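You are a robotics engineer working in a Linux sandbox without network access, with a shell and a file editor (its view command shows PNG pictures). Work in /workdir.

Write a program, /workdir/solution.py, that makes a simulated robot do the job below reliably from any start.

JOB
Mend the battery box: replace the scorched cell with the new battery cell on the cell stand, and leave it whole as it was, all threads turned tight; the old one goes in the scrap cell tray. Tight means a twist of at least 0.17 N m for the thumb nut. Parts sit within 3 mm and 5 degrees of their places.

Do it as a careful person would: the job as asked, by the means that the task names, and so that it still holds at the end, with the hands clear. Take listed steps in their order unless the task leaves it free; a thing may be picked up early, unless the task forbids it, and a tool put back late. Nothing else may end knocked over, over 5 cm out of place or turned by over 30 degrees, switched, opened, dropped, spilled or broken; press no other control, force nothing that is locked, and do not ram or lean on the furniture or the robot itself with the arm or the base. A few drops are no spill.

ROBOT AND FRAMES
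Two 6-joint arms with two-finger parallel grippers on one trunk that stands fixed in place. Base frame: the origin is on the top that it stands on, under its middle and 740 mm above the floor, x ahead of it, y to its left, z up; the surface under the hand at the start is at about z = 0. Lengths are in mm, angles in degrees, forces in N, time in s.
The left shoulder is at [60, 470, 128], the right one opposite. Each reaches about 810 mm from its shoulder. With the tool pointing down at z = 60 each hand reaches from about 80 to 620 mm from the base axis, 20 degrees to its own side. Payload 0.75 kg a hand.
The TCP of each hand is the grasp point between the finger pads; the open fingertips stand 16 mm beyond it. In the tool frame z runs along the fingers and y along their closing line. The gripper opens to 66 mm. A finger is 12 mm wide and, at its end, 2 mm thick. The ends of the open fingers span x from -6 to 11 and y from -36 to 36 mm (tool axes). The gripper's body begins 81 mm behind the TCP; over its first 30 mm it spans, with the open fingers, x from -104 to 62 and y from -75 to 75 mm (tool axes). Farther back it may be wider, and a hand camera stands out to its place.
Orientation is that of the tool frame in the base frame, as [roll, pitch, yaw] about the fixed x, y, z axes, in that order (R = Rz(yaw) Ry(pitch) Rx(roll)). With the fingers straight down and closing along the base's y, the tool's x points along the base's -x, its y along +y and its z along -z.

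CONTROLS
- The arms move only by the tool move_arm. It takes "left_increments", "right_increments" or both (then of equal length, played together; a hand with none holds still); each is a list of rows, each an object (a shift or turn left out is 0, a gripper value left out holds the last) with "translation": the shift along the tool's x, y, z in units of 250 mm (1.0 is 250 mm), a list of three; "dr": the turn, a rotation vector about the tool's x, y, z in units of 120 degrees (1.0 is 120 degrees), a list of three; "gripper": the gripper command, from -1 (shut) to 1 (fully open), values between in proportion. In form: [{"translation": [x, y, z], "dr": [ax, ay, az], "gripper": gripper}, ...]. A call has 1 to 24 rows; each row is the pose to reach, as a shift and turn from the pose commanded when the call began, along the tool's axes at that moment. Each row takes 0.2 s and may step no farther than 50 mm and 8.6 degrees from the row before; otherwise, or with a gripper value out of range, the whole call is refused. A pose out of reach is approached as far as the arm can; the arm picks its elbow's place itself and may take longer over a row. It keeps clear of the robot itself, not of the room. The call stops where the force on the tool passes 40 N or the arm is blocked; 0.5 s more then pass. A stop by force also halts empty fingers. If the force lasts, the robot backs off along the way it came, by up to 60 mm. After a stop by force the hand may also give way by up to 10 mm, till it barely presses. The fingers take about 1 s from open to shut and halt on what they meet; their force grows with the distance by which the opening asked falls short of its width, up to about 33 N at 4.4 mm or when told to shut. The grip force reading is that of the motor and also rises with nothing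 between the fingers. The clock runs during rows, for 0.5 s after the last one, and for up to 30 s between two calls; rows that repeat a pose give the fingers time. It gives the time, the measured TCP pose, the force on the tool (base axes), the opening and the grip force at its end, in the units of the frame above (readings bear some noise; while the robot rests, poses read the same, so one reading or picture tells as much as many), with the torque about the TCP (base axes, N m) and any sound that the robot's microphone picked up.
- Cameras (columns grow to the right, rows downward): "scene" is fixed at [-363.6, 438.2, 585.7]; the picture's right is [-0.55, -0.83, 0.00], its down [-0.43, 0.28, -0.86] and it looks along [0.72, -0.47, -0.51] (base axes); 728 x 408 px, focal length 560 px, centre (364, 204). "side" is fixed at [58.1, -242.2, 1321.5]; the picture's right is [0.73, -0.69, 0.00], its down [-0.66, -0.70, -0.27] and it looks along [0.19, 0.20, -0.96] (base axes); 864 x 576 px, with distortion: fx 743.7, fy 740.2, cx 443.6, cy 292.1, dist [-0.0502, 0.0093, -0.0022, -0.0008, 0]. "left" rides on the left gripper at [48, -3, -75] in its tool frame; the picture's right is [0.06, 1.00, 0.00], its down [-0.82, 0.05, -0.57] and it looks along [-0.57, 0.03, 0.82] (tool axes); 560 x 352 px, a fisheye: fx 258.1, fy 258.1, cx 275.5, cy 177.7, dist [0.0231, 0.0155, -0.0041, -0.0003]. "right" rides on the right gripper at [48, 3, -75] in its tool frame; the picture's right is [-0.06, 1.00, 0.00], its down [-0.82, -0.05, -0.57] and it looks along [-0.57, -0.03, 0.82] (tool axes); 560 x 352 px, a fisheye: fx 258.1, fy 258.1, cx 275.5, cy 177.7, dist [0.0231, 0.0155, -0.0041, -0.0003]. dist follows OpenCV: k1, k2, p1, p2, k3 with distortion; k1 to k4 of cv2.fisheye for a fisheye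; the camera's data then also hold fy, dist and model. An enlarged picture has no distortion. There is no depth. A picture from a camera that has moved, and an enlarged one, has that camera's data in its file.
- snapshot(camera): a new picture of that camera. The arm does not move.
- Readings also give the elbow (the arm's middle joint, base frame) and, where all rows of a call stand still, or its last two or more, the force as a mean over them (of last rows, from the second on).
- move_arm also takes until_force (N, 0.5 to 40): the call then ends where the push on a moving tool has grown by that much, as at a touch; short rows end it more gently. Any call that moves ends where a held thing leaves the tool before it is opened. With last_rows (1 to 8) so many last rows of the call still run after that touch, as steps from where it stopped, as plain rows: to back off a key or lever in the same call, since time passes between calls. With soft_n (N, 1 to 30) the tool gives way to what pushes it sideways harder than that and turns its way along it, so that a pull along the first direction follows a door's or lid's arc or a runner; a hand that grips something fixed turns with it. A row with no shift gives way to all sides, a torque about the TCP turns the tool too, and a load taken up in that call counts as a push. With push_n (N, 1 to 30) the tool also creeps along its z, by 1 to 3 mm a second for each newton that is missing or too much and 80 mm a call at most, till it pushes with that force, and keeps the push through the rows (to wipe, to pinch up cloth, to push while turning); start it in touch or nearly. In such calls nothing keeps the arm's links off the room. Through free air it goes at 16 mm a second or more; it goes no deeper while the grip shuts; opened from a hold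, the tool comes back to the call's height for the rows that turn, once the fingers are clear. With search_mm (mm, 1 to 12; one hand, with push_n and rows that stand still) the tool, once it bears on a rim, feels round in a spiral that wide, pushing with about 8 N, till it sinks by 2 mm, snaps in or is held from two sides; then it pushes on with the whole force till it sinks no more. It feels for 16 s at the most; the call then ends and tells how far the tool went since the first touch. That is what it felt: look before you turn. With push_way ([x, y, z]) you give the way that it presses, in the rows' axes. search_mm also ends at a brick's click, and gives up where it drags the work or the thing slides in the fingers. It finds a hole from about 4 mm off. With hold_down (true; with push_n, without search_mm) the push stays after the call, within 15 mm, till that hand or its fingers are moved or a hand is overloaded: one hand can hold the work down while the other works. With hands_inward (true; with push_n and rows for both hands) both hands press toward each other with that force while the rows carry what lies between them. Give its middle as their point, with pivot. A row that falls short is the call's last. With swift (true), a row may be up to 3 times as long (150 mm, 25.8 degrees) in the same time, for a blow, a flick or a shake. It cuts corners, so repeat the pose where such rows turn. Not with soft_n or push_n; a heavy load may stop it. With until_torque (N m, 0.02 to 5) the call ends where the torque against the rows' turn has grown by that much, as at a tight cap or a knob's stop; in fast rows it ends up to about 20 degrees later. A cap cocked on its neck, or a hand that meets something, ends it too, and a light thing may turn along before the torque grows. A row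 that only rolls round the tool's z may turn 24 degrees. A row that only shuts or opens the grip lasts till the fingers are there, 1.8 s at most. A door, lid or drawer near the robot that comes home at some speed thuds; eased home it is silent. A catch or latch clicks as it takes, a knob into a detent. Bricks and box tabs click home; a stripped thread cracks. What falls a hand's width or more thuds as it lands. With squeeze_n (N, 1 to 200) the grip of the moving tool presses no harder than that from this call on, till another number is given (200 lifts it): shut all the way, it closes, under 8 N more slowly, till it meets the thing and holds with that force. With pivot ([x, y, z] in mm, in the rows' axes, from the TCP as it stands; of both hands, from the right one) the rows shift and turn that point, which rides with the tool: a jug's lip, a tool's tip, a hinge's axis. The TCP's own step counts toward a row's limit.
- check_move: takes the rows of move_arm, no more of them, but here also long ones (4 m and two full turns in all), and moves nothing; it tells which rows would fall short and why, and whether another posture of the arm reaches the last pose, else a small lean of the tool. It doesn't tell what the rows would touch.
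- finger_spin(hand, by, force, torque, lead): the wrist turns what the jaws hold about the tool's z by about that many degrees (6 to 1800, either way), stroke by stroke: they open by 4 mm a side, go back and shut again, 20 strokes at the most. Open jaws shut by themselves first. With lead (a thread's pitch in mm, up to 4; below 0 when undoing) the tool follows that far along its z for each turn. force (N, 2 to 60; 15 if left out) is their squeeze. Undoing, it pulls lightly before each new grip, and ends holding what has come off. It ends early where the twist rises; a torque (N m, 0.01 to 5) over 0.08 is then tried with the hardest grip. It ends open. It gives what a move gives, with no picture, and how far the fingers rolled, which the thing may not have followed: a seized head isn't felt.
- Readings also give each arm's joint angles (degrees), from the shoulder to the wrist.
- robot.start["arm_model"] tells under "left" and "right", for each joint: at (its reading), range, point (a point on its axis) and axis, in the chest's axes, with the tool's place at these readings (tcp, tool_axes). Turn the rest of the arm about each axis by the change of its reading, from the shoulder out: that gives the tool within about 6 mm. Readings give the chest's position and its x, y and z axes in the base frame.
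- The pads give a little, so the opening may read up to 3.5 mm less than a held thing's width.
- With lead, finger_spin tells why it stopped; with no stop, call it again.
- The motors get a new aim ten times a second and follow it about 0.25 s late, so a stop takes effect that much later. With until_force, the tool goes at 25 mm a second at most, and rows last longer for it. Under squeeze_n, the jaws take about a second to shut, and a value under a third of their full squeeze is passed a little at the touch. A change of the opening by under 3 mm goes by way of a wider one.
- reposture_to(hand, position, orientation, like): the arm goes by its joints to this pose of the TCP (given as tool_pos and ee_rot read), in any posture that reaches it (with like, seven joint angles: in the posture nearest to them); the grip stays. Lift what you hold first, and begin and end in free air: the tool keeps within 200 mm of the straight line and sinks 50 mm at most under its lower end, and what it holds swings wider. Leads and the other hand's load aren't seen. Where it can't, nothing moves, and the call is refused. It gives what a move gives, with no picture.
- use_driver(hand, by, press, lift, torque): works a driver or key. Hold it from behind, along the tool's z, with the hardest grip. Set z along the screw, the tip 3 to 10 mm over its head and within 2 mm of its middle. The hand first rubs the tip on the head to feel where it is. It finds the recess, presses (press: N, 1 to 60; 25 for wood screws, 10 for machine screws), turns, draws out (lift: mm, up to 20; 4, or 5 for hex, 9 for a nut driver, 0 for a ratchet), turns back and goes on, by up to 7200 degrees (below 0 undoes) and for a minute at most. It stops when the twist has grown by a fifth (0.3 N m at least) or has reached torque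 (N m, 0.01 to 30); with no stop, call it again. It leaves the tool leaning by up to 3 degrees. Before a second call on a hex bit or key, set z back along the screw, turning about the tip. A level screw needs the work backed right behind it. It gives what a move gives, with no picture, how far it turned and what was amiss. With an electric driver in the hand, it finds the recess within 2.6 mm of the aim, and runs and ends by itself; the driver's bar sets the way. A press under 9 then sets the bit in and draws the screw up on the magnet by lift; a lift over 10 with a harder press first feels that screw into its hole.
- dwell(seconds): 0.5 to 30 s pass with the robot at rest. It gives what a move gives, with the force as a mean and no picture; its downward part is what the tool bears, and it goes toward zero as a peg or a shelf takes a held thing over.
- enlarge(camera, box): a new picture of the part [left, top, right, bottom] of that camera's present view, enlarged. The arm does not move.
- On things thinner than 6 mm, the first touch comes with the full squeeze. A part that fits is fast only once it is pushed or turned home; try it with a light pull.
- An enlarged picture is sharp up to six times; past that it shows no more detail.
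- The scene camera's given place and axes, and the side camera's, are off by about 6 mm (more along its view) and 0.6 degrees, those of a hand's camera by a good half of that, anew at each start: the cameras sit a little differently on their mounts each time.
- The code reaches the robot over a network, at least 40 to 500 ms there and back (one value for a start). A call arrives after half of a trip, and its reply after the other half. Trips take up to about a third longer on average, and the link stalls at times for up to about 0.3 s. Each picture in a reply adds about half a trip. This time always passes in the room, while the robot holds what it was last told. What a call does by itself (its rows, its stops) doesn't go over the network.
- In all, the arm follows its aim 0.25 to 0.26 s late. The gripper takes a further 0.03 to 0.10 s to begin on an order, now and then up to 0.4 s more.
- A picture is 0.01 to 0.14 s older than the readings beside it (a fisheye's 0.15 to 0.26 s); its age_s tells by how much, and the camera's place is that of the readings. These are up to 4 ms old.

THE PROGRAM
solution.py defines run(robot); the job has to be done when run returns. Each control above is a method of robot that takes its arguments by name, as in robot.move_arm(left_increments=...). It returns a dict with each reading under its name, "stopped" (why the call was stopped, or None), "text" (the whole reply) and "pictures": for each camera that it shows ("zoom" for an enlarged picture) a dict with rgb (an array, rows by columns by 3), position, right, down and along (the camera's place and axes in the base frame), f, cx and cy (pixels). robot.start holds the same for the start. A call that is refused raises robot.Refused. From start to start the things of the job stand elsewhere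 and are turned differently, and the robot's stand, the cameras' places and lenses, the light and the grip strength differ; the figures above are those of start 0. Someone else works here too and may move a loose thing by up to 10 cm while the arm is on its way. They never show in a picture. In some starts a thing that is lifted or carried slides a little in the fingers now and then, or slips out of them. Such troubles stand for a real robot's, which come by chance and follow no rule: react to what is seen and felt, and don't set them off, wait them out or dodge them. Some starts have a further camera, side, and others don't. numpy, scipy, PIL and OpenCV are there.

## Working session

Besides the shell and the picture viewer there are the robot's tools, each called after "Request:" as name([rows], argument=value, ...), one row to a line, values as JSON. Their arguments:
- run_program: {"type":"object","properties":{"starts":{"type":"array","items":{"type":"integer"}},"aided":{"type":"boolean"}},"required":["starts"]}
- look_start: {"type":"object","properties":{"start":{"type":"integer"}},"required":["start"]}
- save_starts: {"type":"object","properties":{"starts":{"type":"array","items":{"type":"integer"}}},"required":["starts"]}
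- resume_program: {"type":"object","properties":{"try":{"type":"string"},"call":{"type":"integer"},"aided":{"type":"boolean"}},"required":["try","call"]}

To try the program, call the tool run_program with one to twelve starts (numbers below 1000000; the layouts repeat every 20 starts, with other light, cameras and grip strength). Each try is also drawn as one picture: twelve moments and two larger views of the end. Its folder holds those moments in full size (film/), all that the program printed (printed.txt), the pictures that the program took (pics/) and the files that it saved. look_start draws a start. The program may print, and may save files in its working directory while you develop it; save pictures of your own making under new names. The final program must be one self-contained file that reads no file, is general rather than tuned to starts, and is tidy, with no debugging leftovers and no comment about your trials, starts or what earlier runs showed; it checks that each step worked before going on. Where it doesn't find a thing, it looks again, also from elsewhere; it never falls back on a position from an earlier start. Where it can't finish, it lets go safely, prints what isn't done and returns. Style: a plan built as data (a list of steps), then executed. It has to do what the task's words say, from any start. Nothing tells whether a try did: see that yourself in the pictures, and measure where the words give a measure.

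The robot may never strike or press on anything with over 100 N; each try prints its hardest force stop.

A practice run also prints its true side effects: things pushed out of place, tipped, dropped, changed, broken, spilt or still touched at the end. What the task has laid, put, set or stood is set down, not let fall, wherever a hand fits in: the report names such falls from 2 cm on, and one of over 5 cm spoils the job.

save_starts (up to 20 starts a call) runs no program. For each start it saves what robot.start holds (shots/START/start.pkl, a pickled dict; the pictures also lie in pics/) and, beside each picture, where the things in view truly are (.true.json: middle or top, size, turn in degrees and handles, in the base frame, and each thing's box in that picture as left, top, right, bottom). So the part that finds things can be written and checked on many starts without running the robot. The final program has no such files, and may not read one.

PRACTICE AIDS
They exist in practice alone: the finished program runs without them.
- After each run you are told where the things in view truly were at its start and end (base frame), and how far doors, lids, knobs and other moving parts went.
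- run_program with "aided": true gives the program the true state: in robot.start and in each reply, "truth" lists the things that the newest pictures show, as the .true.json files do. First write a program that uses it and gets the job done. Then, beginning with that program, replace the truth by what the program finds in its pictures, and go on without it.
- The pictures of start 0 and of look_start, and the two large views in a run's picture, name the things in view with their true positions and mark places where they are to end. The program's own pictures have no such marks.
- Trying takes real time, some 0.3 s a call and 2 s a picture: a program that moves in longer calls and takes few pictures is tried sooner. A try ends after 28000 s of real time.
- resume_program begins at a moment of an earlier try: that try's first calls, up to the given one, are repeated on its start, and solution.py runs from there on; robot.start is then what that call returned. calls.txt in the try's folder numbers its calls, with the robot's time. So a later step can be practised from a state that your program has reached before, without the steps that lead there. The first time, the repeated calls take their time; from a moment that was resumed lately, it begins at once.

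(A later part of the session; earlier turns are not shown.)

```bash
cd /workdir && cat dev/src/10_geometry.py dev/src/20_shapes.py dev/src/30_parts.py
```

```text
from functools import cached_property

import cv2
import numpy as np
from scipy.spatial.transform import Rotation

RAD = np.pi / 180


class Trouble(Exception):
    """A step did not work out."""


class Slip(Trouble):
    def __init__(self, thing):
        super().__init__(f"the {thing.name} has slipped out of the fingers")
        self.thing = thing


# ---------------------------------------------------------------- geometry (mm, degrees)

def pose(p=(0, 0, 0), R=np.eye(3)):
    T = np.eye(4)
    T[:3, :3], T[:3, 3] = R, p
    return T


def inv(T):
    return pose(-T[:3, :3].T @ T[:3, 3], T[:3, :3].T)


def apply(T, X):
    return np.asarray(X, float) @ T[:3, :3].T + T[:3, 3]


def rot(w):
    return cv2.Rodrigues(RAD * np.array(w, float))[0]


def rot_y(a):
    c, s = np.cos(a * RAD), np.sin(a * RAD)
    return np.array([[c, 0, s], [0, 1, 0], [-s, 0, c]])


def rot_z(a):
    c, s = np.cos(a * RAD), np.sin(a * RAD)
    return np.array([[c, -s, 0], [s, c, 0], [0, 0, 1]])


def twist(x):
    return pose(x[:3], rot(x[3:]))


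def untwist(T):
    return np.r_[T[:3, 3], Rotation.from_matrix(T[:3, :3]).as_rotvec(degrees=True)]


def adjoint(T):
    """Carries a small twist from the frame T into the frame that T is given in."""
    A = np.zeros((6, 6))
    A[:3, :3] = A[3:, 3:] = T[:3, :3]
    A[:3, 3:] = RAD * np.cross(T[:3, 3], T[:3, :3].T).T
    return A


def between(A, B, t):
    turn = untwist(inv(A) @ B)[3:]
    return pose(A[:3, 3] + t * (B[:3, 3] - A[:3, 3]), A[:3, :3] @ rot(t * turn))


def raised(T, dz):
    return pose((0, 0, dz)) @ T


def at_height(T, z):
    return raised(T, z - T[2, 3])


def flat(x, y, yaw, z=0.0):
    return pose((x, y, z), rot_z(yaw))


def yaw_of(T):
    return np.arctan2(T[1, 0], T[0, 0]) / RAD


def tilt_of(T):
    return np.arccos(np.clip(T[2, 2], -1, 1)) / RAD


def wrap(a, period=360):
    return (a + period / 2) % period - period / 2


def pointing_down(p, heading, lean=0.0):
    """Tool pose whose camera faces the heading; the fingers lean that way by lean."""
    return pose(p, rot_z(heading) @ rot_y(180 - lean))


def heading_of(T):
    return np.arctan2(-T[0, 1], T[1, 1]) / RAD


def norm(x):
    return np.linalg.norm(x, axis=-1)


# ---------------------------------------------------------------- shapes
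# Each shape gives points and tangents along its edges, and the span over which rays run inside it.

def segment(a, b, step):
    a, b = np.array(a, float), np.array(b, float)
    n = max(int(norm(b - a) / step), 1)
    return a + np.outer((np.arange(n) + 0.5) / n, b - a), np.tile((b - a) / norm(b - a), (n, 1))


class Line:
    solid = False

    def __init__(self, a, b):
        self.a, self.b = a, b

    def edges(self, eye, step):
        return [segment(self.a, self.b, step / 2)]


class Block:
    """An upright box; a rectangular mark if it has no height."""

    def __init__(self, half_x, half_y, z0, z1=None, x=0.0, y=0.0):
        self.solid = z1 is not None
        self.lo = np.array([x - half_x, y - half_y, z0])
        self.hi = np.array([x + half_x, y + half_y, z1 if self.solid else z0])

    def edges(self, eye, step):
        (x0, y0, z0), (x1, y1, z1) = self.lo, self.hi
        c = [(x0, y0), (x1, y0), (x1, y1), (x0, y1)]
        out = [segment((*c[i], z), (*c[i - 1], z), step) for z in (z1, z0)[:1 + self.solid] for i in range(4)]
        return out + [segment((*p, z0), (*p, z1), step) for p in c if z1 - z0 > 3]

    def span(self, eye, D, shrink):
        a, b = (self.lo + shrink - eye) / D, (self.hi - shrink - eye) / D
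        return np.minimum(a, b).max(1), np.maximum(a, b).min(1)


class Screen(Block):
    """A box that hides things but whose own edges are too faint to go by."""

    def edges(self, eye, step):
        return []


class Round:
    """An upright cylinder; a circular mark if it has no height."""

    def __init__(self, r, z0, z1=None, x=0.0, y=0.0):
        self.solid = z1 is not None
        self.r, self.z0, self.z1, self.c = r, z0, z1 if self.solid else z0, np.array([x, y])

    def edges(self, eye, step):
        a = np.linspace(0, 2 * np.pi, max(16, int(10 * self.r / step)), endpoint=False)
        ring = self.c + self.r * np.c_[np.cos(a), np.sin(a)]
        out = [(np.c_[ring, 0 * a + z], np.c_[-np.sin(a), np.cos(a), 0 * a])
               for z in (self.z1, self.z0)[:1 + self.solid]]
        e = eye[:2] - self.c
        if self.z1 - self.z0 > 3 and norm(e) > self.r:
            for side in (-1, 1):
                b = np.arctan2(e[1], e[0]) + side * np.arccos(self.r / norm(e))
                p = self.c + self.r * np.array([np.cos(b), np.sin(b)])
                out.append(segment((*p, self.z0), (*p, self.z1), step))
        return out

    def span(self, eye, D, shrink):
        e = eye[:2] - self.c
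        A, B = (D[:, :2] ** 2).sum(1), D[:, :2] @ e
        root = np.sqrt(np.maximum(B * B - A * (e @ e - (self.r - shrink) ** 2), 0))
        a, b = (self.z0 + shrink - eye[2]) / D[:, 2], (self.z1 - shrink - eye[2]) / D[:, 2]
        return np.maximum((-B - root) / A, np.minimum(a, b)), np.minimum((root - B) / A, np.maximum(a, b))


def outline(shapes, eye, step):
    parts = [edge for shape in shapes for edge in shape.edges(eye, step)]
    return np.vstack([p for p, _ in parts]), np.vstack([d for _, d in parts])


def hidden(shapes, eye, P, shrink=0.08):
    """Which of the points lie behind one of the shapes as seen from the eye."""
    D = P - eye
    D = np.where(abs(D) < 1e-9, 1e-9, D)
    out = np.zeros(len(P), bool)
    for shape in shapes:
        if shape.solid:
            t0, t1 = shape.span(eye, D, shrink)
            out |= (t0 < t1) & (t0 < 1) & (t1 > 0)
    return out


# ---------------------------------------------------------------- the parts
# A part's frame lies under its middle, with y along it. Heights in the box count from the table.

ROD_Y, ROD_TOP, POCKET_TOP, HOOD_TOP, TRAY_FLOOR = 66.0, 111.0, 24.0, 101.0, 3.0
POCKETS = [pose((0, 23.0 * i, 12.0)) for i in range(-2, 3)]
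THREAD_TURNS, THREAD_PITCH = 6.0, 1.0


class Kind:
    """How a part looks and is gripped: across x, with the fingertips within slack of the height grip."""

    def __init__(self, shapes, size, colour, spots, width=0.0, grip=0.0, slack=2.2):
        self.shapes, self.colour, self.width, self.grip, self.slack = shapes, colour, width, grip, slack
        self.half, self.height = np.array(size[:2]) / 2, size[2]
        self.round, self.gape = size[0] == size[1], width + 20
        self.spots = np.array(spots, float)      # points that show its colour from any side

    def ring(self, margin):
        """Points on the table round its foot."""
        shape = Round(self.half[0] + margin, 0) if self.round else Block(*self.half + margin, 0)
        return outline([shape], np.zeros(3), 16)[0]

    def bulk(self, margin=0.0, step=12):
        """Points all over its bottom and its top."""
        xs, ys = (np.linspace(-h, h, 2 + int(2 * h / step)) for h in self.half + margin)
        return lattice(xs, ys, (0, self.height))


def lattice(*axes):
    return np.stack(np.meshgrid(*axes, indexing="ij"), -1).reshape(-1, len(axes)).astype(float)


def rod_holes(r, z):
    return [Round(r, z, y=y) for y in (-ROD_Y, ROD_Y)]


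def knob(y=0.0, z=0.0):
    return [Round(11.93, z + 4.2, z + 15.2, y=y), Round(7, z, z + 4.2, y=y), Round(3.3, z + 15.2, y=y)]


NEST = Kind([Block(37.6, 104.4, 0, 8), Screen(26.5, 84.5, 8, 17.5), Block(22.2, 80.2, 17.5)], (75, 209, 18), None, [])
CARRIER = Kind([Block(20, 78, 8, POCKET_TOP)] + [Round(3, POCKET_TOP, ROD_TOP - 0.8, y=y) for y in (-ROD_Y, ROD_Y)],
               (40, 156, ROD_TOP), None, [])
BOX = Kind(NEST.shapes + [Block(20, 78, 8, POCKET_TOP), Block(20, 78, POCKET_TOP, HOOD_TOP)]
           + knob(-ROD_Y, HOOD_TOP) + knob(ROD_Y, HOOD_TOP), (75, 209, 117), "grey",
           np.r_[lattice((-30, 30), (-96, -48, 0, 48, 96), [5]), lattice((-13, 13), (-70, -35, 0, 35, 70), (50, 95))])
HOOD = Kind([Block(19.95, 78.1, 0, 77)] + rod_holes(3.95, 77), (40, 156, 77), "grey",
            lattice((-15, 15), (-72, -36, 0, 36, 72), (5, 72)), width=40, grip=60, slack=4)
BOARD = Kind([Block(11.87, 73.05, 0, 1.6), Block(11.13, 18.1, 1.6, 9.8)] + rod_holes(4, 1.6)
             + [Block(6.15, 4.13, 1.8, y=y) for y in (-52.15, 52.15)]
             + [Block(3.1, 4.03, 2.6, x=x, y=y) for x, y in lattice((-4.5, 4.5), (-29.2, 29.2))],
             (24, 146, 10), "not green",
             np.r_[lattice((-7, 7), (-14, 14), [5]), lattice((-4, 4), (-52, -29, 29, 52), [2])], width=22, grip=4.3, slack=1.8)
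BAR = Kind([Block(11.9, 73.1, 0.3, 7.7), Block(4.06, 56.1, 8)] + rod_holes(3.93, 7.7), (24, 146, 8), "orange",
           lattice((-8, 8), np.linspace(-68, 68, 7), [8]), width=24, grip=3.4, slack=1.3)
SPACER = Kind([Block(14.1, 73.2, 0, 12)] + rod_holes(3.75, 12) + [Round(4.3, 12, y=p[1, 3]) for p in POCKETS],
              (28, 146, 12), "grey", lattice((-9, 9), np.linspace(-68, 68, 7), [9]), width=28, grip=3.5)
NUT = Kind(knob(), (24, 24, 15.2), "grey", lattice((-5, 5), (-5, 5), (7, 13)), width=24, grip=3.5)
CELL_BODY = [Round(9.1, 1.1, 64.2), Round(3.77, 65)]
NEW_CELL = Kind(CELL_BODY + [Round(8.08, 64.95), Round(9.1, 57.3)], (18, 18, 65), "purple",
                lattice((-3, 3), (-3, 3), (4, 14, 24)), width=18, grip=51, slack=3)
OLD_CELL = Kind(CELL_BODY, (18, 18, 65), "not green", lattice((-3, 3), (-3, 3), (6, 32, 58)), width=18, grip=51, slack=3)
TRAY = Kind([Line(a, b) for s in (-1, 1) for rim in (0, 6.3) for a, b in (
    lattice([s * (59 - rim)], (-62, 62), [30]), lattice((-42, 42), [s * (79 - rim)], [30]))],
    (118, 158, 30), "red", lattice((-48, -16, 16, 48), (-68, -34, 0, 34, 68), [28]))

# Each thing with its seat on the carrier; a nut's is where its thread takes.
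INVENTORY = [
    ("box", BOX, None), ("nest", NEST, None), ("carrier", CARRIER, pose()), ("tray", TRAY, None),
    ("new cell", NEW_CELL, None), ("scorched cell", OLD_CELL, None),
    ("spacer", SPACER, pose((0, 0, 68))), ("bar", BAR, pose((0, 0, 80))), ("board", BOARD, pose((0, 0, 88))),
    ("hood", HOOD, pose((0, 0, POCKET_TOP))),
    ("left nut", NUT, pose((0, ROD_Y, HOOD_TOP + THREAD_TURNS * THREAD_PITCH))),
    ("right nut", NUT, pose((0, -ROD_Y, HOOD_TOP + THREAD_TURNS * THREAD_PITCH))),
] + [(f"cell {i}", OLD_CELL, pocket) for i, pocket in enumerate(POCKETS)]
```

```bash
cd /workdir && cat dev/src/40_vision.py
```

```text
# ---------------------------------------------------------------- pictures

class View:
    """A picture with its lens, its colour gradients and its colour classes."""

    def __init__(self, picture):
        u, _, v = np.linalg.svd(np.array([picture["right"], picture["down"], picture["along"]], float).T)
        self.T = pose(picture["position"], u @ v)
        self.f, self.centre = picture["f"], np.array([picture["cx"], picture["cy"]]) - 0.5
        self.focal = np.array([self.f, picture.get("fy") or self.f])
        self.dist = list(picture.get("dist", ()))
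        self.rgb = np.ascontiguousarray(picture["rgb"])
        self.h, self.w = self.rgb.shape[:2]
        self.free = np.ones((self.h, self.w), np.uint8)

    @cached_property
    def gradients(self):
        tone = cv2.GaussianBlur(20 * np.sqrt(self.rgb.astype(np.float32) + 10), (0, 0), 1.0)
        return cv2.Sobel(tone, -1, 1, 0, scale=1 / 8), cv2.Sobel(tone, -1, 0, 1, scale=1 / 8)

    @cached_property
    def colours(self):
        r, g, b = np.log(cv2.GaussianBlur(self.rgb.astype(np.float32), (0, 0), 0.8) + 8).transpose(2, 0, 1)
        gr, gb = g - r, g - b
        green = (gr + 0.5 * gb > 0.27) & (gr > 0.15) & (gb > -0.05)
        return {"green": green, "bare": cv2.erode(np.uint8(green), np.ones((5, 5))) > 0,
                "not green": ~green, "grey": ~green & (gr > -0.25) & (abs(gb) < 0.3),
                "blue": (gr > 0.1) & (gb < -0.2), "purple": (gr < -0.1) & (gb < -0.22),
                "red": (gr < -0.1) & (abs(gb) < -0.7 * gr), "orange": (gr < 0.03) & (gb > 0.2)}

    def probe(self, colour, X):
        """Which of these points of the camera's frame are in view, and which of them show the colour."""
        uv = self.pixels(X)
        seen = self.shows(uv) & (X[..., 2] > 5)
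        u, v = (np.round(uv[..., i]).astype(int) * seen for i in (0, 1))
        return seen, seen & self.colours[colour][v, u]

    def pixels(self, X):
        p = np.clip(X[..., :2] / np.maximum(X[..., 2:], 1.0), -20, 20)
        if self.dist:
            r = norm(p)[..., None] + 1e-9
            if len(self.dist) == 4:
                p = p / r * np.arctan(r) * np.polyval([*self.dist[::-1], 1], np.arctan(r) ** 2)
            else:
                p = p * np.polyval([self.dist[1], self.dist[0], 1], np.minimum(r, 1) ** 2)
        return self.focal * p + self.centre

    def shows(self, uv):
        u, v = np.round(uv[..., 0]).astype(int), np.round(uv[..., 1]).astype(int)
        inside = (u > 3) & (v > 3) & (u < self.w - 4) & (v < self.h - 4)
        return inside & (self.free[np.clip(v, 0, self.h - 1), np.clip(u, 0, self.w - 1)] > 0)

    def cover(self, X):
        """Leaves out what lies behind the hull of these points."""
        hull = cv2.convexHull(np.clip(self.pixels(X), -2e4, 2e4).astype(np.int32))
        cv2.fillConvexPoly(self.free, hull, 0)
        cv2.polylines(self.free, [hull], True, 0, 8)

    @staticmethod
    def sample(image, uv):
        uv = uv.astype(np.float32)
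        return cv2.remap(image, uv[..., 0], uv[..., 1], cv2.INTER_LINEAR)

    def contrast(self, uv, n):
        """Strength of an edge across the normals n."""
        gx, gy = (self.sample(g, uv) for g in self.gradients)
        nx, ny = n[..., :1].astype(np.float32), n[..., 1:].astype(np.float32)
        return np.maximum(norm(gx * nx + gy * ny) - norm(gy * nx - gx * ny), 0)

    def nearest_edges(self, uv, n, reach):
        """Distance along each normal to the likeliest edge, and a weight for it."""
        offsets = 0.5 * np.arange(-int(2 * reach) - 2, int(2 * reach) + 3)
        r = self.contrast(uv[:, None] + offsets[None, :, None] * n[:, None], n[:, None])
        mid = r[:, 1:-1]
        peaks = (mid >= r[:, :-2]) & (mid > r[:, 2:])
        merit = peaks * mid / (mid + 5) * np.exp(-0.5 * (1.3 * offsets[1:-1] / reach) ** 2)
        k, i = np.arange(len(r)), merit.argmax(1) + 1
        a, b, c = r[k, i - 1], r[k, i], r[k, i + 1]
        distance = offsets[i] + 0.25 * np.clip((a - c) / np.minimum(a - 2 * b + c, -1e-6), -1, 1)
        return distance, np.where((merit.max(1) > 0) & (b > 1.5), b / (b + 4), 0)


def search(kind, view, centre, radius, rest=np.eye(4), count=4, step=4.0):
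    """The likeliest poses of a part that rests on the green table, by its colour, each with a score up to 1."""
    spots = apply(rest, kind.spots)
    ring = kind.ring(9) if tilt_of(rest) < 1 else outline([Block(*abs(apply(rest, kind.bulk())).max(0)[:2] + 9, 0)], 0, 16)[0]
    n, pad = int(radius / step), int(norm(ring).max() / step) + 2
    line = step * np.arange(-n - pad, n + pad + 1)

    def plan_view(colour, z):
        points = lattice(centre[0] + line, centre[1] + line, [z]).reshape(len(line), len(line), 3)
        return np.array(view.probe(colour, apply(inv(view.T), points)), np.float32)

    def share(layers, points, yaw):
        cells = pad + np.round(points @ rot_z(yaw).T / step).astype(int)
        seen, match = sum(layers[p[2]][:, i:i + 2 * n + 1, j:j + 2 * n + 1] for p, (i, j, _) in zip(points, cells))
        return match / np.maximum(seen, 0.8 * len(points))

    body = {z: plan_view(kind.colour, z) for z in set(spots[:, 2])}
    ground = {0: plan_view("green", 0)}
    ground[0][1] += plan_view("blue", 0)[1] * (kind is NEW_CELL)
    yaws = [0] if kind.round and abs(rest[2, 2]) > 0.9 else np.arange(-90, 90 if abs(rest[2, 2]) > 0.9 else 270, 7.5)
    scores = np.array([share(body, spots, yaw) ** 2 * share(ground, ring, yaw) for yaw in yaws])
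    found = []
    for _ in range(count):
        k, i, j = np.unravel_index(scores.argmax(), scores.shape)
        found.append((scores[k, i, j], flat(centre[0] + line[pad + i], centre[1] + line[pad + j], yaws[k]) @ rest))
        scores[:, max(i - 7, 0):i + 8, max(j - 7, 0):j + 8] = 0
    return found


class Fit:
    """Lays the edges of some shapes onto a picture, starting from an uncertain pose in the camera's frame.

    shift is the twist from that pose to the one found, info what the edges alone know of it,
    and support the share of the visible edge points that lie on an edge of the picture."""

    def __init__(self, view, shapes, start, cov, screens=(), step=None):
        self.view, self.shapes, self.start, self.screens = view, shapes, start, screens
        self.step = step or max(1.0, 4 * start[2, 3] / view.f)
        self.cov = cov + 1e-6 * np.eye(6)
        self.prior = np.linalg.inv(self.cov)
        self.shift, self.info, self.support, self.count = np.zeros(6), np.zeros((6, 6)), 0.0, 0
        P, D = self.visible(start)
        results = [r for r in map(self.refine, self.guesses(P, D)) if r] if len(P) >= 12 else []
        if results:
            self.ray = P.mean(0) - inv(start)[:3, 3]
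            _, self.shift, self.info, self.support, self.count = max(results, key=lambda r: r[0])
        self.T = start @ twist(self.shift)

    def unscreened(self, X):
        keep = np.ones(len(X), bool)
        for shapes, S in self.screens:
            keep &= ~hidden(shapes, inv(S)[:3, 3], apply(inv(S), X))
        return keep

    def shows(self, kind):
        """Whether what was found has the colour of this kind of part."""
        X = apply(self.T, kind.spots)
        seen, match = self.view.probe(kind.colour, X[self.unscreened(X)])
        return match.sum() >= 0.4 * seen.sum()

    def visible(self, T):
        eye = inv(T)[:3, 3]
        P, D = outline(self.shapes, eye, self.step)
        X = apply(T, P)
        keep = (X[:, 2] > 10) & self.view.shows(self.view.pixels(X))
        P, D = P[keep], D[keep]
        keep = ~hidden(self.shapes, eye, P) & self.unscreened(apply(self.start, P))
        return P[keep], D[keep]

    def project(self, T, P, D):
        """Pixels, edge normals, and how a twist of the shapes moves the pixels."""
        X = apply(T, P)
        lens = np.zeros((len(P), 2, 3))
        lens[:, 0, 0] = lens[:, 1, 1] = 1
        lens[:, :, 2] = -X[:, :2] / X[:, 2:]
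        lens = (lens * (self.view.f / X[:, 2])[:, None, None]) @ T[:3, :3]
        t = np.einsum("nij,nj->ni", lens, D)
        n = np.c_[-t[:, 1], t[:, 0]] / (norm(t)[:, None] + 1e-9)
        J = np.concatenate([lens, RAD * np.cross(P[:, None], lens)], 2)
        return self.view.pixels(X), n, J, np.minimum(norm(t) * self.step / 3, 1)

    def guesses(self, P, D):
        """The best few twists on a grid over the three ways in which the outline is least sure."""
        pick = slice(None, None, max(1, len(P) // 130))
        uv, n, J, share = self.project(self.start, P[pick], D[pick])
        root = np.linalg.cholesky(self.cov)
        _, spread, ways = np.linalg.svd(np.einsum("ni,nij->nj", n, J) @ root / np.sqrt(len(uv)), full_matrices=False)
        counts = np.minimum(np.round(3.2 * spread[:3] / 1.6), [22, 16, 5]).astype(int)
        axes = [np.arange(-c, c + 1) * 3.2 / max(c, 1) for c in counts]
        grid = np.stack(np.meshgrid(*axes), -1).reshape(-1, 3)
        grid = grid[norm(grid) < 3.6]
        twists = grid @ ways[:3] @ root.T
        r = self.view.contrast(uv + np.einsum("nij,kj->kni", J, twists, optimize=True), n[None])
        score = (r / (r + 5)) @ share / share.sum() * (1 - 0.012 * norm(grid) ** 2)
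        found = [np.zeros(6)]
        while len(found) < 4 and score.max() > 0:
            best = score.argmax()
            if grid[best].any():
                found.append(twists[best])
            score[norm((grid - grid[best]) * spread[:3]) < 3.5] = 0
        return found

    def refine(self, x):
        for i, reach in enumerate((6, 5, 4, 4, 3, 3, 2, 2, 1.5)):
            T = self.start @ twist(x)
            if i % 3 == 0:
                P, D = self.visible(T)
                if len(P) < 12:
                    return None
            uv, n, J, share = self.project(T, P, D)
            J = np.einsum("ni,nij->nj", n, J)
            distance, strength = self.view.nearest_edges(uv, n, reach)
            dx = np.zeros(6)
            for _ in range(4):
                weight = share * strength / (1 + ((distance - J @ dx) / (0.3 * reach)) ** 2) / (0.7 * reach) ** 2
                info = J.T @ (J * weight[:, None])
                dx = np.linalg.solve(info + self.prior, J.T @ (weight * distance) - self.prior @ x)
            x = untwist(twist(x) @ twist(dx))
        on_edge = share * (abs(distance - J @ dx) < 1.2) / share.sum()
        merit = on_edge @ strength - 0.003 * x @ self.prior @ x
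        return merit, x, info, on_edge @ (strength > 0), len(P)


# ---------------------------------------------------------------- what is known, and how surely

class Belief:
    """One Gaussian over the errors of both arms and the poses of all things."""

    def __init__(self):
        self.cov, self.owners = np.zeros((0, 0)), []

    def add(self, owner, sigma):
        owner.slot = slice(len(self.cov), len(self.cov) + len(sigma))
        self.cov = np.pad(self.cov, (0, len(sigma)))
        self.owners.append(owner)
        self.reset(owner, np.diag(np.square(sigma)))

    def reset(self, owner, cov):
        self.cov[owner.slot] = 0
        self.cov[:, owner.slot] = 0
        self.cov[owner.slot, owner.slot] = cov

    def loosen(self, owner, cov):
        self.cov[owner.slot, owner.slot] += cov

    def fade(self, index, keep, sigma):
        self.cov[index] *= keep[:, None]
        self.cov[:, index] *= keep
        self.cov[index, index] += (1 - keep ** 2) * sigma ** 2

    def absorb(self, H, fit, size_doubt=0.0):
        """Takes in a fit whose twist depends on the unknowns by H; its distance is as doubtful as its size."""
        floor = np.diag(np.square([0.1, 0.1, 0.15, 0.08, 0.08, 0.06]))
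        floor[:3, :3] += size_doubt ** 2 * np.outer(fit.ray, fit.ray)
        soften = np.linalg.inv(np.eye(6) + fit.info @ (fit.cov + floor))
        PH = self.cov @ H.T
        dx = PH @ soften @ (fit.info + fit.prior) @ fit.shift
        self.cov = self.cov - PH @ soften @ fit.info @ PH.T
        self.cov = (self.cov + self.cov.T) / 2
        for owner in self.owners:
            owner.nudge(dx[owner.slot])
```

```bash
cd /workdir && cat dev/src/50_arm.py dev/src/55_relief.py
```

```text
# ---------------------------------------------------------------- the arms

SHOULDER, UPPER_ARM, FOREARM, HAND = np.array([60.0, 470.0, 128.0]), 306.0, 300.0, 200.0
ELBOW_CRANK = 11.31
DEAD_BAND = np.array([0.27, 0.65, 0.38, 0.12, 0.12, 0.40])     # what friction holds each joint back by
TIP_X, TIP_Z = 3.5, 16.0                                       # middle of the fingertips in the tool frame
# An arm's unknown errors: joint zeros, sag, joint gains, the stand, the camera's mount, local play.
ARM_SIGMA = np.r_[1.2, 2, 2, 3, 3, 3, [0.8] * 3, [0.8] * 6, 10, 10, 2, 0.3, 0.3, 1.2,
                  [3] * 3, [0.35] * 3, 0.07, 0.09, 0.09, 0.12, 0.12, 0.12]
ZEROS, SAG, GAINS, STAND, MOUNT, PLAY = (slice(a, b) for a, b in ((0, 6), (6, 9), (9, 15), (15, 21), (21, 27), (27, 33)))


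def finger_edges(opening):
    w = opening / 2 - 0.1
    return [Line(np.multiply(a, (1, s, 1)), np.multiply(b, (1, s, 1))) for s in (-1, 1) for a, b in (
        ((8.5, w, 16), (-1.45, w, 16)),
        ((-1.45, w, 16), (-14.5, w + 3.67, -20)),
        ((8.5, w + 1.9, 16), (12.4, w + 11.04, -4)))]


def finger_hulls(opening):
    w = opening / 2
    hull = np.array([(8.5, w, 16), (-1.5, w, 16), (8.5, w + 1.9, 16), (-14.5, w + 3.4, -20), (-30, w + 3.4, -62),
                     (17, w + 22, -27), (17, w + 45, -30), (0, w + 45, -62), (15, w + 3.4, -66)])
    return [hull, hull * (1, -1, 1)]


def hand_bulk(opening):
    """Points all over the underside of the hand, in the tool frame: fingers, camera, rail and bracket."""
    fingers = np.vstack(finger_hulls(opening))
    return np.vstack([fingers, (fingers + np.roll(fingers, 3, 0)) / 2, lattice((35, 65), (-20, 20), [-62]),
                      lattice(np.linspace(-38, 38, 4), np.linspace(-75, 75, 7), [-81]),
                      lattice(np.linspace(-118, -58, 4), (-25, 0, 25), [-81])])


class Arm:
    """One arm: where its tool truly is, and moves that allow for the friction of its joints."""

    def __init__(self, robot, name, belief, readings):
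        self.robot, self.name, self.belief, self.readings = robot, name, belief, readings
        self.side = 1 if name == "right" else -1
        self.shoulder = SHOULDER * (1, -self.side, 1)
        self.errors = np.zeros(len(ARM_SIGMA))
        belief.add(self, ARM_SIGMA)
        self.q = self.joints()
        self.lens = robot.start["pictures"][name]
        self.mount = inv(self.nominal(self.q)) @ View(self.lens).T
        self.stations = [self.from_polar(210, self.side * bearing, 0, 312) for bearing in (110, 75, 40, 5)]
        self.home, self.held = self.stations[-1], None
        self.forget_command()

    # -- kinematics

    def chain(self, q):
        """The tool's pose by the motors alone, with the joints' axes and places."""
        s = self.side
        turret = rot_z(s * q[0])
        elbow = self.shoulder + UPPER_ARM * (turret @ rot_y(q[1] + ELBOW_CRANK))[:, 2]
        forearm = turret @ rot_y(q[1] + q[2]) @ rot_z(s * q[3])
        wrist = elbow + FOREARM * forearm[:, 2]
        hand = forearm @ rot_y(q[4]) @ rot_z(s * q[5])
        axes = [s * turret[:, 2], turret[:, 1], turret[:, 1], s * forearm[:, 2], forearm[:, 1], s * hand[:, 2]]
        places = [self.shoulder, self.shoulder, elbow, wrist, wrist, wrist]
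        return pose(wrist + HAND * hand[:, 2], hand), np.array(axes), np.array(places)

    def nominal(self, q):
        return self.chain(q)[0]

    def jacobian(self, q):
        T, axes, places = self.chain(q)
        return np.vstack([RAD * np.cross(axes, T[:3, 3] - places).T, axes.T])

    def true(self, q, errors=None):
        e = self.errors if errors is None else errors
        upper, fore, hand = np.sin(RAD * np.array([q[1] + ELBOW_CRANK, q[1] + q[2], q[1] + q[2] + q[4]]))
        dq = e[ZEROS] + e[PLAY] + e[GAINS] * (q - (55, 5, 90, 0, 85, -30)) / 100
        dq[[1, 2, 4]] += e[SAG] * (upper + 0.6 * fore + 0.15 * hand, fore + 0.25 * hand, hand)
        return twist(e[STAND]) @ self.nominal(q + dq)

    def polar(self, T):
        """Distance and bearing of a tool pose from the shoulder, and its heading beyond that bearing."""
        out = T[:2, 3] - self.shoulder[:2]
        bearing = np.arctan2(out[1], out[0]) / RAD
        return norm(out), bearing, wrap(heading_of(T) - bearing)

    def from_polar(self, distance, bearing, swivel, z):
        return pointing_down((*self.shoulder[:2] + distance * rot_z(bearing)[:2, 0], z), bearing + swivel)

    def solve(self, T, q=None):
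        """Joint readings at which the tool truly has the pose T; None if it is out of reach."""
        if q is None:
            _, bearing, swivel = self.polar(T @ pose((0, 0, -HAND)))
            q = [self.side * bearing, 5, 90, 0, 80, -self.side * swivel]
        q = np.array(q, float)
        for _ in range(25):
            now = self.true(q)
            miss = np.r_[T[:3, 3] - now[:3, 3], untwist(T @ inv(now))[3:]]
            if abs(miss).max() < 0.01:
                return q if 17 < q[2] < 165 and -90 < q[1] < 68 and q[4] < 123 and abs(q[5]) < 170 else None
            J = self.jacobian(q)
            dq = np.linalg.solve(J.T @ J + 1e-4 * np.eye(6), J.T @ miss)
            q += dq * min(1, 20 / abs(dq).max())
        return None

    def joints(self):
        """The joint readings, sharpened with the finer reading of the tool's place."""
        q = np.delete(self.readings[self.name + "_joint angles"], 2).astype(float)
        J = self.jacobian(q)[:3]
        miss = self.readings[self.name + "_tool_pos"] - self.nominal(q)[:3, 3]
        return q + J.T @ np.linalg.solve(J @ J.T + 14 * np.eye(3), miss)

    @property
    def tool(self):
        return self.true(self.q)

    @property
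    def opening(self):
        return self.readings[self.name + "_grip_width"]

    @property
    def push(self):
        return self.readings[self.name + "_wrist_force"][2]

    @property
    def torque(self):
        """The wrist's torque in the sense that tightens a nut, with the joint's friction in it."""
        return self.readings[self.name + "_moment"][2]

    def eye(self, errors=None):
        """The camera's pose in the tool frame."""
        return self.mount @ twist((self.errors if errors is None else errors)[MOUNT])

    def nudge(self, dx):
        self.errors += dx

    # -- motion

    def forget_command(self):
        self.command, self.doubt = self.q.copy(), np.ones(6)

    def call(self, control, **arguments):
        reply = getattr(self.robot, control)(**arguments)
        self.readings.update(reply)
        q = self.joints()
        keep = np.full(6, 0.96 * np.exp(-abs(q - self.q).max() / 15))
        self.errors[PLAY] *= keep
        self.belief.fade(np.arange(self.slot.start, self.slot.stop)[PLAY], keep, ARM_SIGMA[PLAY])
        self.q = q
        return reply

    def send(self, steps, openings, **options):
        """One call of rows, each a twist from the commanded pose; openings maps rows to jaw openings."""
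        rows = [{"translation": list(np.round(s[:3] / 250, 6)), "dr": list(np.round(s[3:] / 120, 6))} for s in steps]
        for i, opening in openings.items():
            if opening is not None:
                rows[i]["gripper"] = float(np.clip(opening / 33 - 1, -1, 1))
        stopped = self.call("move_arm", **{self.name + "_increments": rows}, **options)["stopped"]
        if stopped:
            self.forget_command()
        if self.held and self.opening < self.held.kind.width - 6:
            raise Slip(self.held)
        return stopped or ""

    def play(self, commands, opening=None):
        """Sends joint commands, one a row."""
        for first in range(0, len(commands), 24):
            batch, here = commands[first:first + 24], inv(self.nominal(self.command))
            self.command = batch[-1].copy()
            stopped = self.send([untwist(here @ self.nominal(c)) for c in batch], {0: opening})
            if stopped:
                raise Trouble(stopped)

    def move(self, *waypoints, pace=35.0, **options):
        """Takes the tool along straight lines through true poses, pace mm a row."""
        path, T = [self.q], self.tool
        for goal in waypoints:
            gap = untwist(inv(T) @ goal)
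            n = int(np.ceil(max(norm(gap[:3]) / pace, norm(gap[3:]) / 6.5, 1e-6)))
            for i in range(1, n + 1):
                path.append(self.solve(between(T, goal, i / n), path[-1]))
                if path[-1] is None:
                    raise Trouble(f"the {self.name} hand does not reach {np.round(goal[:3, 3])}")
            T = goal
        self.follow(path, **options)

    def follow(self, path, opening=None, touching=False):
        """Leads each joint by its dead band and, in free air, learns from where it comes to rest."""
        last = path[-1] - path[-2]
        if abs(last).max() > 1.5:
            path = path[:-1] + [path[-1] - share * last for share in (0.3, 0.08, 0)]
        moved = abs(path[-1] - path[0]) > 0.06
        commands = [b + DEAD_BAND * np.sign(b - a) * (moved | (abs(b - a) > 0.06)) for a, b in zip(path, path[1:])]
        self.doubt = np.minimum(self.doubt + 0.004 + 2e-4 * norm(path[-1] - path[0]) ** 2, 1)
        self.play(commands, opening)
        if not touching:
            gain = moved * self.doubt / (self.doubt + 0.02)
            self.command += gain * np.clip(self.q - path[-1], -1.0, 1.0)
            self.doubt *= 1 - gain

    def grip(self, opening):
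        self.play([self.command] * 2, opening)

    def sink(self, depth):
        self.play([self.command + np.linalg.solve(self.jacobian(self.q), (0, 0, -depth, 0, 0, 0))])

    def relax(self):
        self.play([self.q] * 2)

    def roll(self, angle, pace=23.5, lead=0.0, jaws=(None, None), **options):
        """Turns the hand about its fingers, following a thread's lead; jaws are the openings before and after."""
        n = int(abs(angle) / pace) + 1
        shares = np.r_[[0] * (jaws[0] is not None), np.arange(1, n + 1) / n, 1, 1]
        screw = np.array([0, 0, lead * angle / 360, 0, 0, angle])
        self.command += np.linalg.solve(self.jacobian(self.q), np.r_[screw[2] * self.nominal(self.q)[:3, 2], 0, 0, 0])
        self.command[5] += self.side * angle
        stopped = self.send(np.outer(shares, screw), {0: jaws[0], -1: jaws[1]}, **options)
        if stopped and "torque" not in stopped and "left the tool" not in stopped:
            raise Trouble(stopped)
        return "torque" in stopped

    # -- the hand's camera

    def snapshot(self):
        self.call("dwell", seconds=0.5)
        return self.aligned(self.robot.snapshot(camera=self.name)["pictures"][self.name])

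    def aligned(self, picture):
        """The picture as a view from where the camera truly is, without the fingers."""
        view = View(picture)
        view.T = self.tool @ self.eye()
        for hull in finger_hulls(self.opening):
            view.cover(apply(inv(self.eye()), hull))
        return view

    def picture(self, points, margin=1.2):
        """An enlarged picture that holds these points of the tool frame, as far as the camera sees them."""
        X = apply(inv(self.eye()), points)
        slopes = np.clip(X[:, :2] / np.maximum(X[:, 2:], 1.0), (-1.3, -0.9), (1.3, 0.9))
        middle, half = (slopes.max(0) + slopes.min(0)) / 2, np.maximum(margin * np.ptp(slopes, axis=0) / 2, 0.2)
        corners = middle + half * np.array([[-1, -1], [-1, 1], [1, -1], [1, 1]])
        angle = np.arctan(norm(corners))
        angle *= np.polyval([*self.lens["dist"][::-1], 1], angle ** 2)
        u, v = ((self.lens["cx"], self.lens["cy"]) + self.lens["f"] * corners * (angle / norm(corners))[:, None]).T
        h, w = self.lens["rgb"].shape[:2]
        box = np.clip([u[:2].max(), v[::2].max(), u[2:].min(), v[1::2].min()], [0, 0, 40, 40], [w - 40, h - 40, w, h])
        self.call("dwell", seconds=0.5)
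        return self.aligned(self.robot.enlarge(camera=self.name, box=[int(round(b)) for b in box])["pictures"]["zoom"])


# ---------------------------------------------------------------- the table

WORK_AREA = (200, 0), 420                              # middle and half width of what the hands reach
TRAVEL_HEIGHT, HEADROOM = 90.0, 15.0                   # kept over the table, and over what stands on it
ELBOW_ROOM = 100, 100                                  # this near the work nothing is higher than that
POLE_FOOT, POLE_RADIUS, POLE_SLOPE = 45.0, 25.0, -0.58  # the robot's own camera pole, which leans back


class Relief:
    """How high things stand on the table, on a grid."""

    STEP, CORNER, SIZE, CEILING = 10.0, np.array([-300.0, -750.0]), (105, 151), 280.0

    def __init__(self, heights=None):
        self.heights = np.full(self.SIZE, self.CEILING) if heights is None else heights

    @classmethod
    def carved(cls, views, known):
        """All but the known things. Space counts as free where the green top was seen through it."""
        levels = np.arange(0, cls.CEILING + 1, 20)
        points = lattice(*(c + cls.STEP * np.arange(n) for c, n in zip(cls.CORNER, cls.SIZE)), levels)
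        free = points[:, 2] == cls.CEILING
        for view in views:
            free[~free] = view.probe("bare", apply(inv(view.T), points[~free]))[1]
        seen, bare = sum(np.int32(view.probe("bare", apply(inv(view.T), points[::len(levels)]))) for view in views)
        free[::len(levels)] &= bare > 0.45 * seen        # shiny things mirror the top in some views
        relief = cls(levels[free.reshape(*cls.SIZE, -1).argmax(2)])
        for thing in known:
            for margin, cap in ((20, 0), ELBOW_ROOM):
                near = relief.footprint(apply(thing.world, thing.kind.bulk(margin)))
                relief.heights[near] = np.minimum(relief.heights[near], cap)
        for side in (-1, 1):
            relief.heights[relief.footprint(SHOULDER * (1, side, 1) + outline([Round(125, 0)], SHOULDER, 30)[0])] = 60
        for z in range(40, 320, 20):
            radius = POLE_RADIUS if z > 100 else POLE_FOOT
            relief.stand(outline([Round(radius, z + radius / 2, x=POLE_SLOPE * max(z - 80, 0))], np.zeros(3), 9)[0])
        return relief

    def footprint(self, points):
        mask = np.zeros(self.SIZE, np.uint8)
        cells = np.round((points[:, :2] - self.CORNER) / self.STEP)[:, ::-1].astype(np.int32)
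        return cv2.fillConvexPoly(mask, cv2.convexHull(cells), 1) > 0

    def stand(self, points):
        self.heights = np.maximum(self.heights, self.footprint(points) * points[:, 2].max())

    def furnished(self, things, margin):
        """With these things standing on it, and all made wider by the margin."""
        relief = Relief(self.heights)
        for thing in things:
            relief.stand(apply(thing.world, thing.kind.bulk()))
        size = 2 * int(margin / self.STEP) + 1
        return Relief(cv2.dilate(relief.heights, cv2.getStructuringElement(cv2.MORPH_ELLIPSE, (size, size))))

    def at(self, points):
        cells = np.clip(np.round((points[..., :2] - self.CORNER) / self.STEP).astype(int), 0, np.subtract(self.SIZE, 1))
        return self.heights[cells[..., 0], cells[..., 1]]

    def clearance(self, points):
        """How far the points lie above what stands on the table."""
        heights = self.at(points)
        return np.where(heights > 0, points[..., 2] - heights, 1e3).min(-1)


def route(arm, goal, bulk, relief):
    """Waypoints from above the tool to above the goal, over what lies between or nearer the shoulder round it."""
    ends = np.array([[*arm.polar(T), T[2, 3], *untwist(inv(pointing_down(T[:3, 3], heading_of(T))) @ T)]
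                     for T in (arm.tool, goal)])
    length = norm(goal[:2, 3] - arm.tool[:2, 3])
    shares = np.linspace(0, 1, 2 + int(max(length / 25, abs(np.diff(ends[:, 1] + ends[:, 2])[0]) / 12)))
    floor = np.minimum(TRAVEL_HEIGHT, 20 + 2 * length * np.minimum(shares, 1 - shares))
    routes = []
    for bend in (0, 0.25, 0.5):
        knots = ends[0] + np.outer(shares, ends[1] - ends[0])
        knots[:, 0] = np.maximum(knots[:, 0] - bend * length * np.sin(np.pi * shares), np.minimum(knots[:, 0], 220))
        knots[:, 3] -= bend * np.ptp(ends[:, 3]) * np.sin(np.pi * shares)
        poses = [arm.from_polar(*knot[:4]) @ twist(knot[4:]) for knot in knots]
        points = np.array([apply(T, bulk) for T in poses])
        need = knots[:, 3] + np.maximum(HEADROOM - relief.clearance(points), floor - points[..., 2].min(1))
        arch = np.minimum(np.maximum.accumulate(need), np.maximum.accumulate(need[::-1])[::-1])
        heights = np.maximum(arch, knots[:, 3])
        routes.append((heights.max() + 0.3 * bend * length, [at_height(T, z) for T, z in zip(poses, heights)]))
    for _, poses in sorted(routes, key=lambda r: r[0]):
        if all(arm.solve(T) is not None for T in poses):
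            return poses
    raise Trouble(f"the {arm.name} hand has no free way to {np.round(goal[:3, 3])}")
```

```bash
cd /workdir && cat dev/src/60_bench.py
```

```text
# ---------------------------------------------------------------- the bench: where things are

# How far a thing may have shifted between two looks, as a rule and at worst (its own axes; mm, degrees).
DRIFT = {"fixed": ([0] * 6, [0] * 6),
         "box": ([0.6, 0.6, 0.2, 0.15, 0.3, 0.3], [2.5, 2.5, 5, 2, 2, 2]),
         "hand": ([0.2, 0.7, 0.8, 1, 0.4, 0.4], [0.3, 3, 7, 7, 1, 1]),
         "table": ([1.5, 1.5, 0, 0, 0, 1], [9, 9, 0.5, 0.5, 0.5, 7])}
DRIFT["tray"] = DRIFT["table"]
EDGE_DOUBT = 0.12       # how far light and blur shift a part's outline


class Thing:
    """A part with its pose T: in the tool frame while a hand holds it, else in the base frame."""

    def __init__(self, name, kind, belief, seat=None):
        self.name, self.kind, self.seat = name, kind, seat
        self.T, self.place, self.holder = None, None, None
        belief.add(self, np.zeros(6))

    @property
    def world(self):
        return self.holder.tool @ self.T if self.holder else self.T

    def nudge(self, dx):
        if self.place:
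            self.T = self.T @ twist(dx)

    def spread(self, sigma):
        """A covariance for its pose, from sigmas about its grip if it is held, else along its axes set level."""
        frame = pose((0, 0, self.kind.grip)) if self.holder else pose(R=self.T[:3, :3].T @ rot_z(yaw_of(self.T)))
        A = adjoint(frame) * sigma
        return A @ A.T


class Bench:
    """Both arms, the things, and the ways of seeing them."""

    def __init__(self, robot):
        self.robot, self.belief, self.relief = robot, Belief(), Relief()
        readings = dict(robot.start)
        self.arms = [Arm(robot, name, self.belief, readings) for name in ("right", "left")]
        self.things = {name: Thing(name, kind, self.belief, seat) for name, kind, seat in INVENTORY}
        self.nest, self.carrier = self.things["nest"], self.things["carrier"]
        self.overviews = []

    def note(self, thing, place, T=None, sigma=np.zeros(6), holder=None):
        """Takes it that the thing is at a new place; at None, it has to be looked for."""
        if thing.holder:
            thing.T, thing.holder.held = thing.world, None
        thing.place, thing.holder, thing.T = place, holder, thing.T if T is None else T
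        if holder:
            holder.held = thing
        self.belief.reset(thing, thing.spread(sigma))

    def seat_of(self, thing):
        return self.carrier.T @ thing.seat

    def standing(self, margin, but=()):
        things = [t for t in self.things.values() if t.place and not t.holder and t not in but]
        return self.relief.furnished(things, margin)

    def travel(self, arm, goal, opening=None):
        bulk = hand_bulk(max(arm.opening, opening or 0))
        if arm.held:
            bulk = np.vstack([bulk, apply(arm.held.T, arm.held.kind.bulk())])
        way = route(arm, goal, bulk, self.standing(20))
        if way[0][2, 3] > arm.tool[2, 3] + 4:
            arm.move(way[0], pace=20)
        arm.move(*way[1:], opening=opening)
        if way[-1][2, 3] > goal[2, 3] + 1:
            arm.move(goal, pace=20)

    # -- measuring

    def sighting(self, arm, T, holder=None):
        """The pose T in the arm's camera, and how that depends on the arms' errors."""
        def seen(errors):
            camera = arm.true(arm.q, errors[arm]) @ arm.eye(errors[arm])
            return inv(camera) @ (holder.true(holder.q, errors[holder]) @ T if holder else T)

        errors = {a: a.errors for a in self.arms}
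        Z, H = seen(errors), np.zeros((6, len(self.belief.cov)))
        for a in {arm, holder or arm}:
            nudges = 0.01 * np.eye(len(ARM_SIGMA))
            H[:, a.slot] = np.transpose([100 * untwist(inv(Z) @ seen({**errors, a: a.errors + d})) for d in nudges])
        return Z, H

    def screens(self, view, but):
        return [(t.kind.shapes, inv(view.T) @ t.world) for t in self.things.values() if t.place and t is not but]

    def measure(self, arm, thing, view):
        """Looks for the thing about where it should be; what is seen corrects its pose and the arm's errors."""
        view.T = arm.tool @ arm.eye()
        Z, H = self.sighting(arm, thing.T, thing.holder)
        H[:, thing.slot] = np.eye(6)
        screens, drifts = self.screens(view, thing), [thing.spread(sigma) for sigma in DRIFT[thing.place]]
        near, far = (Fit(view, thing.kind.shapes, Z, H @ self.belief.cov @ H.T + d, screens) for d in drifts)
        sunk = thing.place == "box" and thing.T[2, 3] + far.shift[2] < min(thing.seat[2, 3], HOOD_TOP) - 1.5
        shifted = not sunk and min(far.support * min(far.count / (near.count + 1), 1), 0.88) > near.support + 0.07
        fit = far if shifted else near
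        if fit.support < 0.5 or fit.support < 0.75 and thing.place == "table" and not fit.shows(thing.kind):
            return False
        self.belief.loosen(thing, drifts[fit is far])
        self.belief.absorb(H, fit, EDGE_DOUBT / thing.kind.half[0])
        return True

    def look(self, arm, *things, margin=1.25):
        """Measures the things in one picture; tells whether the last one was seen."""
        points = np.vstack([apply(inv(arm.tool) @ t.world, t.kind.bulk(8, 40)) for t in things])
        view = arm.picture(points, margin)
        return [self.measure(arm, thing, view) for thing in things][-1]

    def expect(self, arm, thing):
        """Looks at a thing that no hand holds; if it isn't there, it counts as lost."""
        if not self.look(arm, *[self.nest] * (thing.place == "box"), thing):
            if thing.place != "box":
                self.note(thing, None)
            raise Trouble(f"the {thing.name} is not seen where it should be")

    def sight_fingers(self, arm):
        """Finds how the camera sits on the hand."""
        for opening in (30, 60):
            arm.grip(opening)
            edges = finger_edges(arm.opening)
            view = arm.picture(outline(edges, None, 5)[0], 1.4)
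            view.free[:] = 1
            Z, H = self.sighting(arm, np.eye(4), arm)
            fit = Fit(view, edges, Z, H @ self.belief.cov @ H.T, step=2)
            if fit.support < 0.7:
                raise Trouble(f"the {arm.name} fingers are not seen")
            self.belief.absorb(H, fit)

    # -- searching

    def overview(self, arm):
        self.overviews.append((arm, arm.snapshot(), arm.q))

    def overview_pictures(self):
        for arm, view, q in self.overviews:
            view.T = arm.true(q) @ arm.eye()
        return [view for _, view, _ in self.overviews]

    def nearest_arm(self, T):
        return min(self.arms, key=lambda arm: arm.polar(T)[0])

    def face(self, arm, T, height, aside=0.0):
        """Brings the hand's camera to look down on a place, from as near as there is room."""
        (distance, bearing, _), relief = arm.polar(T), self.standing(30)
        for back in range(0, 400, 20):
            goal = arm.from_polar(max(distance - height / 4 - back, 180), bearing + aside, -3 * aside, height + back / 2)
            if arm.solve(raised(goal, 20)) is not None and relief.clearance(apply(goal, hand_bulk(66))) > 0:
                return self.travel(arm, goal, 66)

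    def find(self, thing):
        """Looks for a loose thing: round its last place, then from other sides, then all over the table."""
        if thing.T is not None:
            last = thing.T
            arm = self.nearest_arm(last)
            self.use(arm)
            for height, aside in ((190, 0), (240, 12), (240, -12)):
                self.face(arm, last, height, aside)
                if self.find_in(thing, [arm.snapshot()], last[:2, 3], 170):
                    return
        for arm in self.arms:
            self.use(arm)
            for station in arm.stations:
                self.travel(arm, station, 66)
                if self.find_in(thing, [arm.snapshot()], *WORK_AREA):
                    return
        raise Trouble(f"the {thing.name} is nowhere to be seen")

    def find_in(self, thing, views, centre, radius):
        """Takes a close look at what might be the thing in these views."""
        last = thing.T
        others = Relief(np.zeros(Relief.SIZE)).furnished([t for t in self.things.values() if t.place == "table"], 0)
        found = sorted((f for view in views for f in search(thing.kind, view, centre, radius)), key=lambda f: -f[0])
        for T in [T for score, T in found if score > 0.25 and others.at(T[:3, 3]) == 0][:3]:
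            if last is not None and T[:3, 0] @ last[:3, 0] < 0:
                T = T @ flat(0, 0, 180)
            arm = self.nearest_arm(T)
            self.use(arm)
            self.face(arm, T, 70 + thing.kind.height + thing.kind.half[1])
            self.note(thing, "table", T, [4, 4, 0.1, 0.1, 0.1, 4])
            if self.look(arm, thing):
                return True
            self.note(thing, None, last)
        return False

    def use(self, arm):
        """Takes the other hand out of this one's way."""
        for other in self.arms:
            if other is not arm and norm(other.tool[:3, 3] - other.home[:3, 3]) > 60:
                self.travel(other, other.home)
```

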